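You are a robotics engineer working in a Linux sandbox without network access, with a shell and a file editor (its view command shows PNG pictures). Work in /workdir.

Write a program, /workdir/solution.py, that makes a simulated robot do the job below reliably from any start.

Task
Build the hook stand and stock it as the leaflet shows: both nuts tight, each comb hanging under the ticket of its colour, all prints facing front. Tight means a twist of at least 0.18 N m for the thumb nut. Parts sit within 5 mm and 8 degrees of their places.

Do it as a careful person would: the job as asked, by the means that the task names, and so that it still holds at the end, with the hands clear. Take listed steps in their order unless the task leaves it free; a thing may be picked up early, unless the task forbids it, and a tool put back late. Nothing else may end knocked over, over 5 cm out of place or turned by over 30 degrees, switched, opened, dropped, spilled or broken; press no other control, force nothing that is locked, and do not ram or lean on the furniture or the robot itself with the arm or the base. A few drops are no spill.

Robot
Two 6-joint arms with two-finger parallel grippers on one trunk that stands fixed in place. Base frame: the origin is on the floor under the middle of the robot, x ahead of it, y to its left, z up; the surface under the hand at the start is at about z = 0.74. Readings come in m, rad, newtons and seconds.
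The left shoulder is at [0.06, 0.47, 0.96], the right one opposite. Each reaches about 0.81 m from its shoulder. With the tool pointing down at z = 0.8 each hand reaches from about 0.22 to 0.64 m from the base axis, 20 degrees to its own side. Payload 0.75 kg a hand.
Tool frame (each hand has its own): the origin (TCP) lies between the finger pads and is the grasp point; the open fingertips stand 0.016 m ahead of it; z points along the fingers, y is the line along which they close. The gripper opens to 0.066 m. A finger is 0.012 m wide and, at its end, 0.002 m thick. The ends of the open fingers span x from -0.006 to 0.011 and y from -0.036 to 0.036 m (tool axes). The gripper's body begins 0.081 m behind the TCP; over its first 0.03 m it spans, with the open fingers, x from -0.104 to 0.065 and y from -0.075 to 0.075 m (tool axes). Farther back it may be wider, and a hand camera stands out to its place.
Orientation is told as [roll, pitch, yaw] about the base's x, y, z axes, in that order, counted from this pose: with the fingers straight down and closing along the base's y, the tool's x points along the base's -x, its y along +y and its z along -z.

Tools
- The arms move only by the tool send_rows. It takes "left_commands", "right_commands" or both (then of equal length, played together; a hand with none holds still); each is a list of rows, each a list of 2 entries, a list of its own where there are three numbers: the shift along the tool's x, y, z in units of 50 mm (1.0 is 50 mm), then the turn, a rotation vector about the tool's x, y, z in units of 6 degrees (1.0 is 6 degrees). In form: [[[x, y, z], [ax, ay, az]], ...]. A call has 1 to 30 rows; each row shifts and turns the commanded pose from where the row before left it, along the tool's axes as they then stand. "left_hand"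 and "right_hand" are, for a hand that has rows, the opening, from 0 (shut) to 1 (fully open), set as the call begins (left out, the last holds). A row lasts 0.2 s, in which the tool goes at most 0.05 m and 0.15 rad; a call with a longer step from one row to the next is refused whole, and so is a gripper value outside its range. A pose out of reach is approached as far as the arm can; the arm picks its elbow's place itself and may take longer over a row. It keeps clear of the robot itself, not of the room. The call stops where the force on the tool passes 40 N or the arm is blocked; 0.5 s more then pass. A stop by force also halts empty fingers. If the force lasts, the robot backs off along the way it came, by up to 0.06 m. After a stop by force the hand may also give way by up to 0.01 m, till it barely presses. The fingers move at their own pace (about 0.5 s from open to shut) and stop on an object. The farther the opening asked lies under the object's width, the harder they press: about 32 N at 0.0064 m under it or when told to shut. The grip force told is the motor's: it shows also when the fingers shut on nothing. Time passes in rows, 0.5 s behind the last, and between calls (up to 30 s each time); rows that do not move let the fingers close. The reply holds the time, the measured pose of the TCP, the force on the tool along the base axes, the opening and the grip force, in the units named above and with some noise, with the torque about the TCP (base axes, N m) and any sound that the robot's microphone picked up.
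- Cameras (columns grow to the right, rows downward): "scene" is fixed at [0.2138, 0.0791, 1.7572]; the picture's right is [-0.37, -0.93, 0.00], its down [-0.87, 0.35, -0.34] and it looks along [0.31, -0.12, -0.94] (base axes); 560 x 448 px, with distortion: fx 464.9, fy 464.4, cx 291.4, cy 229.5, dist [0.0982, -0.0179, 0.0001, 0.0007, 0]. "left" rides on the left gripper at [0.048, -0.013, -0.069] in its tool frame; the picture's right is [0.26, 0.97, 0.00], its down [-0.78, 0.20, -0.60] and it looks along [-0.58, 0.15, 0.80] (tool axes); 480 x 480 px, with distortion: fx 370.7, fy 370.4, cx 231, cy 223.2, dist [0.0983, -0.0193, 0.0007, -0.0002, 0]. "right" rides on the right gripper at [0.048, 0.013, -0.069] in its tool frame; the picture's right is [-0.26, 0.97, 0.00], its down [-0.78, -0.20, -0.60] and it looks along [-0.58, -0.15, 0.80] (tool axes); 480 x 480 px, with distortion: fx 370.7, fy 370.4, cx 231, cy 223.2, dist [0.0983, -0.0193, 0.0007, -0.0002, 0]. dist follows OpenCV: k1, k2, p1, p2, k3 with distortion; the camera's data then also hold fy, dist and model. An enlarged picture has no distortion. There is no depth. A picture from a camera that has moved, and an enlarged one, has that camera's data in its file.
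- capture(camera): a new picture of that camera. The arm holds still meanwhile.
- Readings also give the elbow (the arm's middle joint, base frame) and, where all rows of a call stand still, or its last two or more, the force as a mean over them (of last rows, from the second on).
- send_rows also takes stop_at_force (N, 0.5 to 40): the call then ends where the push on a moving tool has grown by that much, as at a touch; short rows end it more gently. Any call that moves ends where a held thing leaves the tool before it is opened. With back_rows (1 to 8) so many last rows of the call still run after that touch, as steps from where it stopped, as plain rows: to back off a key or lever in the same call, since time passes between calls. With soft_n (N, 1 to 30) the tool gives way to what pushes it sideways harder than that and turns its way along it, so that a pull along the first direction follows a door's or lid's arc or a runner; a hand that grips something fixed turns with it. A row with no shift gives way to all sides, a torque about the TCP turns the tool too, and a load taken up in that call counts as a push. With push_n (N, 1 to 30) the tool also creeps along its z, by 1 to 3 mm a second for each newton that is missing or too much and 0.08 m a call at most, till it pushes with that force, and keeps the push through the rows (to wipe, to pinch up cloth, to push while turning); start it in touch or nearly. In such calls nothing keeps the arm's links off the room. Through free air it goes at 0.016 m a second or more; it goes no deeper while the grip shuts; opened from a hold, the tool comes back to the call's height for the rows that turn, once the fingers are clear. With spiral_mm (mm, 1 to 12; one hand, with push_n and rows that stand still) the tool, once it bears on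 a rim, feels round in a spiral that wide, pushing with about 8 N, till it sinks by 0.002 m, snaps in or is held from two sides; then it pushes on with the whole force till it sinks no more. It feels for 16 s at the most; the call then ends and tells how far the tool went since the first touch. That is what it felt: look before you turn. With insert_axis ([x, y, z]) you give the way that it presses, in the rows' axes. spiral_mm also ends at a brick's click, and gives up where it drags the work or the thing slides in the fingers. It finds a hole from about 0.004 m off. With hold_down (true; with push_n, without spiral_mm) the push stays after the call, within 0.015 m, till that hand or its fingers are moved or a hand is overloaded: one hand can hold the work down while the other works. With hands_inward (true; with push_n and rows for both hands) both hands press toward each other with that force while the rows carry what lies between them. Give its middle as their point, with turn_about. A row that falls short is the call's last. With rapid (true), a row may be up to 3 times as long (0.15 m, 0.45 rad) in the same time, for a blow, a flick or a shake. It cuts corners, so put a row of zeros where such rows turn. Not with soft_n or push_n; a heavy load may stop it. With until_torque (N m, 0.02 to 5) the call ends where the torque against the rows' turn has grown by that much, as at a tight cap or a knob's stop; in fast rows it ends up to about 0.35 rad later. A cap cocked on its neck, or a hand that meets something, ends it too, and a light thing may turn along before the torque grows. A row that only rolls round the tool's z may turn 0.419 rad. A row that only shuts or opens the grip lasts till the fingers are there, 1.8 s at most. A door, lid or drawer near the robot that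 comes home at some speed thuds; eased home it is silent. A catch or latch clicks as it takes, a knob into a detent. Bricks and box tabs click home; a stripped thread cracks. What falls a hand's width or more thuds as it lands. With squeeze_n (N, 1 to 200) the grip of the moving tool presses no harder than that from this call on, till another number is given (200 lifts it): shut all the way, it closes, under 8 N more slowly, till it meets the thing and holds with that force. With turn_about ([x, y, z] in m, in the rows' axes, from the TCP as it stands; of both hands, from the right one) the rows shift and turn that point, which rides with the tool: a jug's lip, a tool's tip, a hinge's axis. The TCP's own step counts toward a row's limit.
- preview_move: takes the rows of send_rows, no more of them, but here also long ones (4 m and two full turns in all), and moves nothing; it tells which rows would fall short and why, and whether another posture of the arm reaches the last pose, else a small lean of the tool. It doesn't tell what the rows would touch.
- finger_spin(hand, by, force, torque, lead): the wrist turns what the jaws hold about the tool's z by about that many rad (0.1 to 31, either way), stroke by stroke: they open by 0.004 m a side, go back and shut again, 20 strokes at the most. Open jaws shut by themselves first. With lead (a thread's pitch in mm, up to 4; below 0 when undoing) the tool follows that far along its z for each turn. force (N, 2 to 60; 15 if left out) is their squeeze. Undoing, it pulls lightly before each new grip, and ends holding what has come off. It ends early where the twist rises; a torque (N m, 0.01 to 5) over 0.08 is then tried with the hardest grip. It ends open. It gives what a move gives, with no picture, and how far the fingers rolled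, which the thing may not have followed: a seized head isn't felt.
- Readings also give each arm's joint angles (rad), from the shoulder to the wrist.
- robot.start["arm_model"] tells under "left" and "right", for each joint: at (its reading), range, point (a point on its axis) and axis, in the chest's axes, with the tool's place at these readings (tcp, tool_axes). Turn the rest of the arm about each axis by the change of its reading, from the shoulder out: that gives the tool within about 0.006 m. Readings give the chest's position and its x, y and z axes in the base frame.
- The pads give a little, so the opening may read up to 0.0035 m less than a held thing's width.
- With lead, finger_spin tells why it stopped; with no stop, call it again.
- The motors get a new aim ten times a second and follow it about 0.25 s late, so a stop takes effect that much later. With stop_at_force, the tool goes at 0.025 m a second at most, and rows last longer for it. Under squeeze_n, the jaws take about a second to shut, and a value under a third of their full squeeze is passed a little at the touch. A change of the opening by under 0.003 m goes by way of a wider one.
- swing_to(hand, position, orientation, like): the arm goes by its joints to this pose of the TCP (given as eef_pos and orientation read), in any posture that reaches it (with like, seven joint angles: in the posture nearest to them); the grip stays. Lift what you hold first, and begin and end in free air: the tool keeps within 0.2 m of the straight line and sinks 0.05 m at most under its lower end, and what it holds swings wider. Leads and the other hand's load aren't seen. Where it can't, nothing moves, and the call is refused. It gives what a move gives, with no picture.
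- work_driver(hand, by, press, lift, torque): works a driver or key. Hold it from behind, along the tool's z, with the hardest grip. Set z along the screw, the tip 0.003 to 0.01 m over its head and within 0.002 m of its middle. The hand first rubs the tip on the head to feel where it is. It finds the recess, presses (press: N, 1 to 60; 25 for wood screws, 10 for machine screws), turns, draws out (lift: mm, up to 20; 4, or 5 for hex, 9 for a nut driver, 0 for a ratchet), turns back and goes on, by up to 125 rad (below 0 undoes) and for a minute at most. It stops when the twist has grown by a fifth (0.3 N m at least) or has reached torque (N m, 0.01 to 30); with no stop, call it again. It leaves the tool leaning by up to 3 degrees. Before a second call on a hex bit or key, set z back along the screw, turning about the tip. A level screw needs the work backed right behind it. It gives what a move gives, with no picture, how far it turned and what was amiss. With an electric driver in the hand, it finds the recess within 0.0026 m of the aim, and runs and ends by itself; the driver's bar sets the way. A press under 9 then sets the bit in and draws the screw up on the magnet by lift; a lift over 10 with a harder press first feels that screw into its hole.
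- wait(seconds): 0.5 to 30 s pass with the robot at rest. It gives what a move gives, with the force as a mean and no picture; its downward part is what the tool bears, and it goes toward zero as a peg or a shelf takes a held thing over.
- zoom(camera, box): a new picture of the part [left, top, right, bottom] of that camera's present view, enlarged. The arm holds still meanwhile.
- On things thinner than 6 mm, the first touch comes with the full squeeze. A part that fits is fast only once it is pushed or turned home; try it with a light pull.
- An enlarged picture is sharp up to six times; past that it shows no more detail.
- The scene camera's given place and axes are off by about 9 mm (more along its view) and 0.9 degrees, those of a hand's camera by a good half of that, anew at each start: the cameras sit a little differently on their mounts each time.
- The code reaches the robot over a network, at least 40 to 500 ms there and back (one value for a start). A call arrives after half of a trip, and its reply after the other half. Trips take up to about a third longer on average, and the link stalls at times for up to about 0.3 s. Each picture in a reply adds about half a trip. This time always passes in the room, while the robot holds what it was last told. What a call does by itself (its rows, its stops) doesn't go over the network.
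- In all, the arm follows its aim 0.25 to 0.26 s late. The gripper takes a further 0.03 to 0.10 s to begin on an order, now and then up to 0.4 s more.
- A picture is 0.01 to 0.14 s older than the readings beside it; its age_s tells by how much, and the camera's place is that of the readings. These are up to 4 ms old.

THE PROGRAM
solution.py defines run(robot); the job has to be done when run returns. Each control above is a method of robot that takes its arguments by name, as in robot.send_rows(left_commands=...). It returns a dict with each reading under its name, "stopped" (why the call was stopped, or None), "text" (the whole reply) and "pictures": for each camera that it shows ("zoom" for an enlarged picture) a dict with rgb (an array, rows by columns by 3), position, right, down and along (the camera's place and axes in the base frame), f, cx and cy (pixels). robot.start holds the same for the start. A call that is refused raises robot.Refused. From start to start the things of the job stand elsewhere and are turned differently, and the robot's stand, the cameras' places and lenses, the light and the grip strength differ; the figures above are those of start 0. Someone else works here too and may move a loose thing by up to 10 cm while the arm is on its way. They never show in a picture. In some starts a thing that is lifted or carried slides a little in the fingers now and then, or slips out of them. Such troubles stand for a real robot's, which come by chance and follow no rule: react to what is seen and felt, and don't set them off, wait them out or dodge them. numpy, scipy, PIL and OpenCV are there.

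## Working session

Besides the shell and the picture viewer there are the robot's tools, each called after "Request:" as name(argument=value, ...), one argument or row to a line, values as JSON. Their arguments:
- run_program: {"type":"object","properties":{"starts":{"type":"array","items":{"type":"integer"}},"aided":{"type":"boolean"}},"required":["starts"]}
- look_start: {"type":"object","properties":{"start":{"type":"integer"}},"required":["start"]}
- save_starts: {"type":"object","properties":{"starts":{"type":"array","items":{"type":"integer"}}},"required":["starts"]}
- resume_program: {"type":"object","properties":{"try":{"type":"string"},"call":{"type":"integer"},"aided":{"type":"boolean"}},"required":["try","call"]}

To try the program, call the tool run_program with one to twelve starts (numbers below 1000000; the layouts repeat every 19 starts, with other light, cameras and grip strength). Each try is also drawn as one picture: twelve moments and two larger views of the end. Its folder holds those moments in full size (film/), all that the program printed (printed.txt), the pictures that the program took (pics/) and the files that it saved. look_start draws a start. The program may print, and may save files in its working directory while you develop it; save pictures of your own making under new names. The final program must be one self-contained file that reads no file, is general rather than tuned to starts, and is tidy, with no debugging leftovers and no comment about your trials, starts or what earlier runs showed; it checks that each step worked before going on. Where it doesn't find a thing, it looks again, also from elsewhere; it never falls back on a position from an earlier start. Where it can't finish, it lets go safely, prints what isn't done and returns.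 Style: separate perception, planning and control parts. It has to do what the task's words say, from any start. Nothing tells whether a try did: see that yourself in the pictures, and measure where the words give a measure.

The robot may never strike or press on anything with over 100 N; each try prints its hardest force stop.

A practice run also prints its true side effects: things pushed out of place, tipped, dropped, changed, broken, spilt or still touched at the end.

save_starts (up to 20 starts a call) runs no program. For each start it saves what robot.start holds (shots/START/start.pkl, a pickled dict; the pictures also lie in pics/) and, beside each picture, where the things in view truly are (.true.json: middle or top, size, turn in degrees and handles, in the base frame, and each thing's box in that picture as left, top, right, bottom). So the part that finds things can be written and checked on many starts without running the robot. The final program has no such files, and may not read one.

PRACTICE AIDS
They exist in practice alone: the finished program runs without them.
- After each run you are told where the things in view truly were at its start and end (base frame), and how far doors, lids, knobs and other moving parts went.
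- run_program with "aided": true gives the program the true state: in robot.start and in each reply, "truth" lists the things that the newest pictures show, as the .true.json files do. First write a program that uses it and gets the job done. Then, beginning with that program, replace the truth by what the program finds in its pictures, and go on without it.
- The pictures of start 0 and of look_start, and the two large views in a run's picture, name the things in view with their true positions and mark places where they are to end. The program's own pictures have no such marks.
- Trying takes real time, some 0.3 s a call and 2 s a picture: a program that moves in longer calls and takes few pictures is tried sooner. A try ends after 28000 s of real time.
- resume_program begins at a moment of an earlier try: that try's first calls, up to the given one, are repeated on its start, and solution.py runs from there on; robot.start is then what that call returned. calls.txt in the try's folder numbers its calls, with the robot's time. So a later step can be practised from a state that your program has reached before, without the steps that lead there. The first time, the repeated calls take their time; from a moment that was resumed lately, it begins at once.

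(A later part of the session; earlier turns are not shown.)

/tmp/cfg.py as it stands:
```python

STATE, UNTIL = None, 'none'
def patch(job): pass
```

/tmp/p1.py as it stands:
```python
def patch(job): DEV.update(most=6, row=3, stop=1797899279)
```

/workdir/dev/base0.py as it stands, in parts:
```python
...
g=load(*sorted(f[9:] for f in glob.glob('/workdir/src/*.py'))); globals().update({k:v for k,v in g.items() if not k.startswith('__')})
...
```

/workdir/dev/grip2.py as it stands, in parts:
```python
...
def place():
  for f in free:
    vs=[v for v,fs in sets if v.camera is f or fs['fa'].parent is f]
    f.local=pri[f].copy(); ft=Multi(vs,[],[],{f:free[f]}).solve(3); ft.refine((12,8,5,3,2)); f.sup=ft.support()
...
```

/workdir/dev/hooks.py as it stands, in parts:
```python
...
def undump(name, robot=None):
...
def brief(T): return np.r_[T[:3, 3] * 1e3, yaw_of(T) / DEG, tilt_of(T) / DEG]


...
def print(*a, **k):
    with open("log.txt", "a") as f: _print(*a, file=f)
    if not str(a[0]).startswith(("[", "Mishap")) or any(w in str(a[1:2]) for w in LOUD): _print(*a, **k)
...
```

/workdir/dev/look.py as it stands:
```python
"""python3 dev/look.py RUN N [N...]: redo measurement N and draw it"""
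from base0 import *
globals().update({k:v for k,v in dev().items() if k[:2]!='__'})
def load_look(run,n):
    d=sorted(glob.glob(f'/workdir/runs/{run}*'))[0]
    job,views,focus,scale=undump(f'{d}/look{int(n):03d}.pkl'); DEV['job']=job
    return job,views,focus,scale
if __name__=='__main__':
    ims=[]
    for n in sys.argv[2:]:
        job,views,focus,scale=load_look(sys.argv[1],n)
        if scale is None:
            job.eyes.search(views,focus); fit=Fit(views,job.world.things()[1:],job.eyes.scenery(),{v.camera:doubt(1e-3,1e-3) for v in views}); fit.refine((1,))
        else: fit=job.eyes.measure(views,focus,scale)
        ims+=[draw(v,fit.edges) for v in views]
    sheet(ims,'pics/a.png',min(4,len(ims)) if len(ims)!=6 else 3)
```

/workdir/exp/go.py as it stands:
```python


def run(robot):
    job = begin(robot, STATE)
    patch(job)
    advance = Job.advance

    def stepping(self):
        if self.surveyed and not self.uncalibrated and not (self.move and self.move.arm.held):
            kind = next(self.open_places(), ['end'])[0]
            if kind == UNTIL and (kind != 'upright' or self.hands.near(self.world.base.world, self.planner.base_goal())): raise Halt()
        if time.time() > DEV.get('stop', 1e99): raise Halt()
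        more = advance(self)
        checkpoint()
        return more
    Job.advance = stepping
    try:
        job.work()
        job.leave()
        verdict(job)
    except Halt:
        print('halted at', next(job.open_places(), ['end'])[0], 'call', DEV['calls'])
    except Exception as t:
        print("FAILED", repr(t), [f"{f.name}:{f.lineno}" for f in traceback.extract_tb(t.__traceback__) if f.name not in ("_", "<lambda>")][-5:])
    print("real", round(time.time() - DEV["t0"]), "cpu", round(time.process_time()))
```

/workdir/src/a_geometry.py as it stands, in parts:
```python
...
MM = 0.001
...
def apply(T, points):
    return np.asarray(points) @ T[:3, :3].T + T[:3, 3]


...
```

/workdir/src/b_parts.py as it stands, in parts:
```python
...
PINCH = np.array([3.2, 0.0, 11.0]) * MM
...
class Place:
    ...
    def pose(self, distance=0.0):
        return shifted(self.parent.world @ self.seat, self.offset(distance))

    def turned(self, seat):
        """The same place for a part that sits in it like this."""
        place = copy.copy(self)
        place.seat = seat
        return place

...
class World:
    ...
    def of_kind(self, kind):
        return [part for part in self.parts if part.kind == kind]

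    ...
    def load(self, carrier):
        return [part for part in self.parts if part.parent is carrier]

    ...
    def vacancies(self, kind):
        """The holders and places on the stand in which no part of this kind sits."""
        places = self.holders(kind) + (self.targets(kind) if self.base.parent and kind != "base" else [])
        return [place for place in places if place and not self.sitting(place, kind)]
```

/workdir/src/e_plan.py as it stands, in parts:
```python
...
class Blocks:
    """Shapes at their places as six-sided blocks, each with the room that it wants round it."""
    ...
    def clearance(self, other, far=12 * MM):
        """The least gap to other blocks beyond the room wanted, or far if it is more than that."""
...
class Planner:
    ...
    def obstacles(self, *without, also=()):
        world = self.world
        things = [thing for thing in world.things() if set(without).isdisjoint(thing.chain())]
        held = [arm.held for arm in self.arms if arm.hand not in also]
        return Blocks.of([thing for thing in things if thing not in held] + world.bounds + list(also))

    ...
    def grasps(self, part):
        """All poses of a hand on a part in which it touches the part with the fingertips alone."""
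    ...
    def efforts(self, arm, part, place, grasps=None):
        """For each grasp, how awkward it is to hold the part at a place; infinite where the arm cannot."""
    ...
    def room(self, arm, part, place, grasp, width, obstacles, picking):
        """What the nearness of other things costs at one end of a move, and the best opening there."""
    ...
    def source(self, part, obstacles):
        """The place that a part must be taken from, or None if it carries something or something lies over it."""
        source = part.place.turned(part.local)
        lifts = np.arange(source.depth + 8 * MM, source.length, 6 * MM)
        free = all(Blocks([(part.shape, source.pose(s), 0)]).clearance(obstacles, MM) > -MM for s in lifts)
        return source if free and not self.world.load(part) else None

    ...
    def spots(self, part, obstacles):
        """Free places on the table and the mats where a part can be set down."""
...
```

```bash
cd /workdir/dev; cat > t_h3.py <<'EOF'
from look import *
import time
g['say']=lambda *a:None
job=undump(sys.argv[1]); DEV['job']=job; w=job.world; P=job.planner
p=[h for h in w.of_kind('hook') if not (h.place and h.place.depth)][0]; print(brief(p.world),'reserved',len(P.reserved))
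ob=P.obstacles(p); src=p.place.turned(p.local); G=P.grasps(p); print('source',P.source(p,ob) is not None,len(G.poses),[round(Blocks([(p.shape,src.pose(s*MM),0)]).clearance(ob)*1e3,1) for s in (0,8,14,20)])
def feas(arm,pl,picking):
    e=P.efforts(arm,p,pl); return {i:round(e[i]+c,1) for i in np.nonzero(np.isfinite(e))[0] if (c:=P.room(arm,p,pl,G.poses[i],G.widths[i],ob,picking)[0])<np.inf}, int(np.isfinite(e).sum())
def name(i): g_=G.poses[i]; s=apply(g_,PINCH)*1e3; return f"{'X' if abs(g_[0,1])>.9 else 'Y'}{s[1]:+.0f}:{np.degrees(np.arctan2(-(g_[1,2] if abs(g_[0,1])>.9 else g_[0,2]),-g_[2,2])):.0f}{'a' if g_[0,1]+g_[1,1]>0 else 'b'}"
def show(tag,pl,picking):
  for arm in job.arms:
    f,n=feas(arm,pl,picking)
    if n: print(tag,arm.side,n,' '.join(f"{name(i)}={c}" for i,c in f.items() if name(i)[0]=='X' and (picking or abs(int(name(i).split(':')[1][:-1]))>=30)))
show('pick',src,True)
for pl in w.vacancies('hook'): show(f'place {pl.pose()[1,3]:.2f}',pl,False)
sp=P.spots(p,ob); print(len(sp),sorted({tuple(np.round(s.seat[:2,3]*1e3).astype(int)) for s in sp}))
EOF
ls /tmp/dry | grep "^f"; python3 t_h3.py /tmp/dry/f3@8.pkl | sed 's/np.int64//g' | cut -c1-900;  python3 t_h3.py /tmp/dry/f15@0.pkl| sed 's/np.int64//g' | cut -c1-900; python3 t_h3.py /tmp/dry/f15@18.pkl| sed 's/np.int64//g' | cut -c1-700
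```

```text
f15@0.pkl
f15@1.pkl
f15@10.pkl
f15@11.pkl
f15@12.pkl
f15@13.pkl
f15@14.pkl
f15@15.pkl
f15@16.pkl
f15@17.pkl
f15@18.pkl
f15@19.pkl
f15@2.pkl
f15@3.pkl
f15@4.pkl
f15@5.pkl
f15@6.pkl
f15@7.pkl
f15@8.pkl
f15@9.pkl
f15_None.txt
f16@0.pkl
f3@0.pkl
f3@1.pkl
f3@2.pkl
f3@3.pkl
f3@4.pkl
f3@5.pkl
f3@6.pkl
f3@7.pkl
f3@8.pkl
f3_None.txt
[ 465.96 -290.09  756.39  -29.64  103.35] reserved 1
source True 217 [np.float64(-0.6), np.float64(3.7), np.float64(3.7), np.float64(3.7)]
pick right 56 X+0:-60a=1.9 X+0:-70a=0.9 X+0:-80a=0.7 X+0:-90a=0.7 X+0:-70b=0.7 X+0:-80b=0.5 X+0:-90b=0.4 X+0:-100b=0.9 X-8:-60a=1.5 X-8:-70a=0.7 X-8:-80a=0.5 X-8:-90a=0.6 X-8:-100a=1.2 X-8:-70b=0.7 X-8:-80b=0.5 X-8:-90b=0.4 X-8:-100b=0.7 X-8:-110b=1.4
place -0.33 right 113 X+0:-30a=0.3 X+0:60a=1.5 X+0:50a=0.4 X+0:40a=0.2 X+0:30a=0.1 X+0:-30b=0.1 X+0:50b=0.5 X+0:40b=0.2 X+0:30b=0.1 X+8:-30a=0.6 X+8:60a=1.7 X+8:50a=0.5 X+8:40a=0.2 X+8:30a=0.1 X+8:-30b=0.1 X+8:50b=0.6 X+8:40b=0.2 X+8:30b=0.1 X-8:-30a=0.6 X-8:60a=1.3 X-8:50a=0.4 X-8:40a=0.2 X-8:30a=0.1 X-8:-30b=0.2 X-8:50b=0.4 X-8:40b=0.2 X-8:30b=0.1
56 [((-140), (470)), ((-138), (466)), ((-138), (474)), ((-134), (-389)), ((-134), (-381)), ((-134), (-294)), ((-134), (-286)), ((-134), (276)), ((-134), (284)), ((-134), (371)), ((-134), (379)), ((-134), (466)), ((-134), (474)), ((-132), (-385)), ((-132), (-290)), ((-132), (280)), ((-132), (375)), ((-132), (470)), ((-49), (470)), ((-48), (466)), ((-48), (474)), ((-45), (470)), ((-43), (466)), ((-43), (474)), ((-39), (276)), ((-39), (466)), ((-39), (474)), ((-37), (280)), ((-37), (470)), ((-34), (466)), ((-34), (474)), ((-33), (470)), ((46), (-385)), ((46), (470)), ((47), (-381)), ((47), (466)), ((47), (474)), ((50), (-385)), ((50), (-290)), ((50), (470)), ((52), (-389)), ((52), (-294)), ((52), (-286)), ((52),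 (466)), ((52), (474)), ((56), (-389)), ((56), (-294)), ((56), (-286)), ((56), (466)), ((56), (474)), ((58), (-385)), ((58), (-290)), ((58), (470)), ((61), (466)), ((61), (474)), ((6
[ 455.33 -499.14  754.41   51.39   85.85] reserved 0
source True 217 [np.float64(-1.4), np.float64(6.6), 12.0, 12.0]
pick right 56 X+0:70a=1.5 X+0:70b=1.6 X+0:60b=1.5 X+8:140a=3.6 X+8:130a=2.9 X+8:120a=2.1 X+8:110a=2.7 X+8:100a=1.8 X+8:90a=1.2 X+8:80a=1.1 X+8:70a=0.9 X+8:130b=3.0 X+8:120b=2.1 X+8:110b=2.8 X+8:100b=1.9 X+8:90b=1.2 X+8:80b=1.1 X+8:70b=1.1 X+8:60b=1.2
place -0.44 right 109 X+0:30a=0.1 X+0:-30b=0.1 X+0:-40b=0.2 X+0:-50b=0.4 X+0:30b=0.3 X+8:-30a=0.8 X+8:30a=0.2 X+8:-30b=0.1 X+8:-40b=0.2 X+8:-50b=0.3 X+8:30b=0.6 X-8:30a=0.1 X-8:-30b=0.1 X-8:-40b=0.2 X-8:-50b=1.4 X-8:30b=0.6
114 [((-140), (-458)), ((-140), (-100)), ((-140), (-5)), ((-140), (90)), ((-140), (470)), ((-138), (-462)), ((-138), (-454)), ((-138), (-199)), ((-138), (-191)), ((-138), (-104)), ((-138), (-96)), ((-138), (-9)), ((-138), (-1)), ((-138), (86)), ((-138), (94)), ((-138), (181)), ((-138), (189)), ((-138), (466)), ((-138), (474)), ((-134), (-462)), ((-134), (-454)), ((-134), (-389)), ((-134), (-381)), ((-134), (-294)), ((-134), (-286)), ((-134), (-199)), ((-134), (-191)), ((-134), (-104)), ((-134), (-96)), ((-134), (-9)), ((-134), (-1)), ((-134), (86)), ((-134), (94)), ((-134), (181)), ((-134), (189)), ((-134), (276)), ((-134), (284)), ((-134), (371)), ((-134), (379)), ((-134), (466)), ((-134), (474)), ((-132), (-458)), ((-132), (-385)), ((-132), (-290)), ((-132), (-195)), ((-132), (-100)), ((-132), (-5)), ((-132), (90)), ((-132), (185)), ((-132), (280)), ((-132), (375)), ((-132), (470)), ((
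[ 524.24 -435.58  760.    179.46   90.  ] reserved 0
source True 217 [np.float64(0.0), np.float64(8.0), 12.0, 12.0]
pick right 73 X+0:100a=1.5 X+0:100b=1.5 X+8:130a=1.5 X+8:120a=1.3 X+8:110a=1.1 X+8:100a=1.3 X+8:110b=1.1 X+8:100b=0.9
place -0.29 right 106 X+0:-30a=0.1 X+0:-30b=0.1 X+0:-40b=0.2 X+8:-30a=0.1 X+8:-30b=0.1 X+8:-40b=0.2 X-8:-30a=0.1 X-8:-30b=0.1 X-8:-40b=0.2
place -0.34 right 111 X+0:-30a=0.1 X+0:-40a=0.2 X+0:-30b=0.1 X+0:-40b=0.2 X+8:-30a=0.1 X+8:-40a=0.7 X+8:-30b=0.1 X+8:-40b=0.2 X-8:-30a=0.1 X-8:-40a=0.2 X-8:-50a=1.4 X-8:-30b=0.1 X-8:-40b=0.2
place -0.39 right 110 X+0:-30a=0.1 X+0:-40a=0.2 X+0:30a=0.1 X+0:-30b=0.1 X+0:-40b=0.2 X+0:-50b=0.3 X+0:30b=1.0 X+8:-30a=0.1 X+8:-40a=0.2 X+8:-50a=0.9 X+8:30a=0.1 X+8:-30b=0.1 X+8:-40b=0.2 X+8:-50b=0.3 X+8:30b=1.0 X-8:-30a=0.1 X-8:-40a=0.9 X-8:40a=1.5 X-8:30a=0.1 X-8:-30b=0.1 X-8:-40b=0.2 X-8:-50b=0.3 X-8:30b=1.0
place -0.44 right 109 X+0:40a=0.2 X+0:30a=0.1 X+0:-30b=0.1 X+0:-40b=0.2 X+0:-50b=0.4 X+0:30b=0.1 X+8:-30a=0.8 X+8:40a=0.2 X+8:30a=0.1 X+8:-30b=0.1 X+8:-40b=0.2 X+8:-50b=0.3 X+8:30b=0.1 X-8:40a=0.2 X-8:30a=0.1 X-8:-30b=0.1 X-8:-40b=0.2 X-8:-50b=1.4 X-8:30b=0.1
place -0.14 left 27 
place -0.14 right 90 X+0:-30a=0.5 X+0:-40a=0.6 X+0:-50a=1.3 X+0:-60a=1.5 X+0:-70a=2.4 X+0:-80a=2.9 X+0:-90a=3.6 X+0:-30b=0.6 X+0:-40b=0.7 X+0:-50b=0.8 X+0:-60b=1.5 X+0:-70b=2.1 X+0:-80b=2.9 X+0:-90b=3.4 X+8:-30a=0.8 X+8:-40a=0.9 X+8:-50a=1.1 X+8:-60a=1.5 X+8:-70a=2.2 X+8:-80a=2.7 X+8:-30b=0.9 X+8:-40b=1.0 X+8:-50b=1.2 X+8:-60b=1.4 X+8:-70b=2.2 X+8:-80b=2.8 X+8:-90b=3.3 X-8:-30a=0.8 X-8:-40a=1.2 X-8:-50a=1.6 X-8:-30b=0.9 X-8:-40b=1.0 X-8:-50b=1.5 X-8:-60b=1.7 X-8:-90b=3.6
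156 [((-140), (-458)), ((-140), (-100)), ((-140), (470)), ((-138), (-462)), ((-138), (-454)), ((-138), (-199)), ((-138), (-191)), ((-138), (466)), ((-138), (474)), ((-134), (-462)), ((-134), (-454)), ((-134), (-389)), ((-134), (-381)), ((-134), (-294)), ((-134), (-286)), ((-134), (-199)), ((-134), (-191)), ((-134), (276)), ((-134), (284)), ((-134), (371)), ((-134), (379)), ((-134), (466)), ((-134), (474)), ((-132), (-458)), ((-132), (-385)), ((-132), (-290)), ((-132), (-195)), ((-132), (280)), ((-132), (375)), ((-132), (470)), ((-49), (-458)), ((-49), (470)), ((-48), (-462)), ((-48), (-454)), ((-48), (466)), ((-48), (474)), ((-45), (-458)), ((-45), (470)), ((-43), (-462)), ((-43), (-454)), (
```

```bash
cd /workdir; ls shots | tr '\n' ' '; python3 - <<'EOF'
import json,glob
for n in range(19):
    S={}
    for f in glob.glob(f'shots/{n}/pics/*.true.json'):
        for t in json.load(open(f))['things']: S[t['name'],tuple(t['centre'])]=t
    by={}
    for (k,c),t in sorted(S.items()): by.setdefault(k.split()[-1],[]).append(f"{t['yaw']:.0f}"+(f"/{t['tilt']}" if t['tilt']>3 else ''))
    print(n,' '.join(f"{k}:{','.join(v)}" for k,v in by.items()))
EOF
```

```text
0 1 10 11 12 13 14 15 16 17 18 2 3 4 5 6 7 8 9 0 hook:-90,-90,-90,-90 panel:0 comb:-90,-90,-90,-90 ticket:-90,-90,-90 bar:-88 base:-97 upright:-90,-90
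1 hook:-90,-90,-90,-90 panel:0 comb:-90,-90,-90,-90 ticket:-90,-90,-90 bar:92 base:-89 upright:-90,-90
2 hook:-90,-90,-90,-90 panel:0 comb:-90,-90,-90,-90 ticket:-90,-90,-90 bar:-90 base:-77 upright:-90,-90
3 hook:112/104,-90,-90,-90 panel:0 comb:-90,-90,-90,-90 ticket:-90,-90,-90 bar:-92 base:-90 upright:-90,-90
4 hook:-90,-90,-90,-90 panel:0 comb:-90,-90,-90,-90 ticket:-90,-90,-90 bar:89 base:-87 upright:-90,-90
5 hook:-90,-90,-90,-90 panel:0 comb:-90,-90,-90,-90 ticket:-90,-90,-90 bar:-88 base:-80 upright:-90,-90
6 hook:-90,-90,-90,-90 panel:0 comb:-90,-90,-90,-90 ticket:-90,-90,-90 bar:-88 base:-89 upright:-90,-90
7 hook:-90,-90,-90,-90 panel:0 comb:-90,-90,-90,-90 ticket:-90,-90,-90 bar:-91 base:93 upright:-90,-90
8 hook:-90,-90,-90,-90 panel:0 comb:-90,-90,-90,-90 ticket:-90,-90,-90 bar:-91 base:-89 upright:-90,-90
9 hook:-90,-90,-90,-90 panel:0 comb:-90,-90,-90,-90 ticket:-90,-90,-90 bar:-92 base:-87 upright:-90,-90
10 hook:-90,-90,-90,-90 panel:0 comb:-90,-90,-90,-90 ticket:-90,-90,-90 bar:-100 base:87 upright:-90,-90
11 hook:-90,-90,-90,-90 panel:0 comb:-90,-90,-90,-90 ticket:-90,-90,-90 bar:-94 base:-76 upright:-90,-90
12 hook:-90,-90,-90,-90 panel:0 comb:-90,-90,-90,-90 ticket:-90,-90,-90 bar:-89 base:-91 upright:-90,-90
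13 hook:-90,-90,-90,-90 panel:0 comb:-90,-90,-90,-90 ticket:-90,-90,-90 bar:-98 base:-93 upright:-90,-90
14 hook:-90,-90,-90,-90 panel:0 comb:-90,-90,-90,-90 ticket:-90,-90,-90 bar:90 base:88 upright:-90,-90
15 hook:75/90,-90,-90,-90 panel:0 comb:-90,-90,-90,-90 ticket:-90,-90,-90 bar:-91 base:-85 upright:-90,-90
16 hook:-90,-90,-90,77/25 panel:0 comb:-90,-90,-90,-90 ticket:-90,-90,-90 bar:-92 base:-92 upright:-90,-90
17 hook:-90,-90,-90,-90 panel:0 comb:-90,-90,-90,-90 ticket:-90,-90,-90 bar:-93 base:83 upright:-90,-90
18 hook:-90,-90,-90,-90 panel:0 comb:-90,-90,-90,-90 ticket:-90,-90,-90 bar:-85 base:-84 upright:-90,-90
```

```bash
cd /workdir; ls; wc -l src/*.py; cat batch.sh mk.sh build.sh
```

```text
batch.sh
build.sh
dev
exp
mk.sh
pics
runs
shots
solution.py
src
src_old
start0
   267 src/a_geometry.py
   394 src/b_parts.py
   464 src/c_vision.py
   280 src/d_eyes.py
   519 src/e_plan.py
   320 src/f_arm.py
   326 src/g_skills.py
   244 src/h_job.py
  2814 total
#!/bin/bash
# batch.sh MINUTES [STATE] [UNTIL] [ROW] [MOST]
cd /workdir
echo "def patch(job): DEV.update(most=${5:-6}, row=${4:-3}, stop=$(( $(date +%s) + $1 * 60 )))" > /tmp/p1.py
./mk.sh ${2:--} ${3:-none} /tmp/p1.py
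#!/bin/bash
# mk.sh STATE(run:call or -) UNTIL [exp file]
cd /workdir
if [ "$1" = "-" ]; then S=None; else S="'/workdir/runs/${1%:*}/state$(printf %04d ${1#*:}).pkl'"; fi
printf "\nSTATE, UNTIL = $S, '$2'\ndef patch(job): pass\n" > /tmp/cfg.py
./build.sh /tmp/cfg.py exp/go.py $3
#!/bin/bash
cd /workdir
if [ -z "$1" ]; then cat src/*.py > solution.py; else cat src/*.py dev/hooks.py "$@" > solution.py; fi
python3 -c "import ast;ast.parse(open('solution.py').read())"
```

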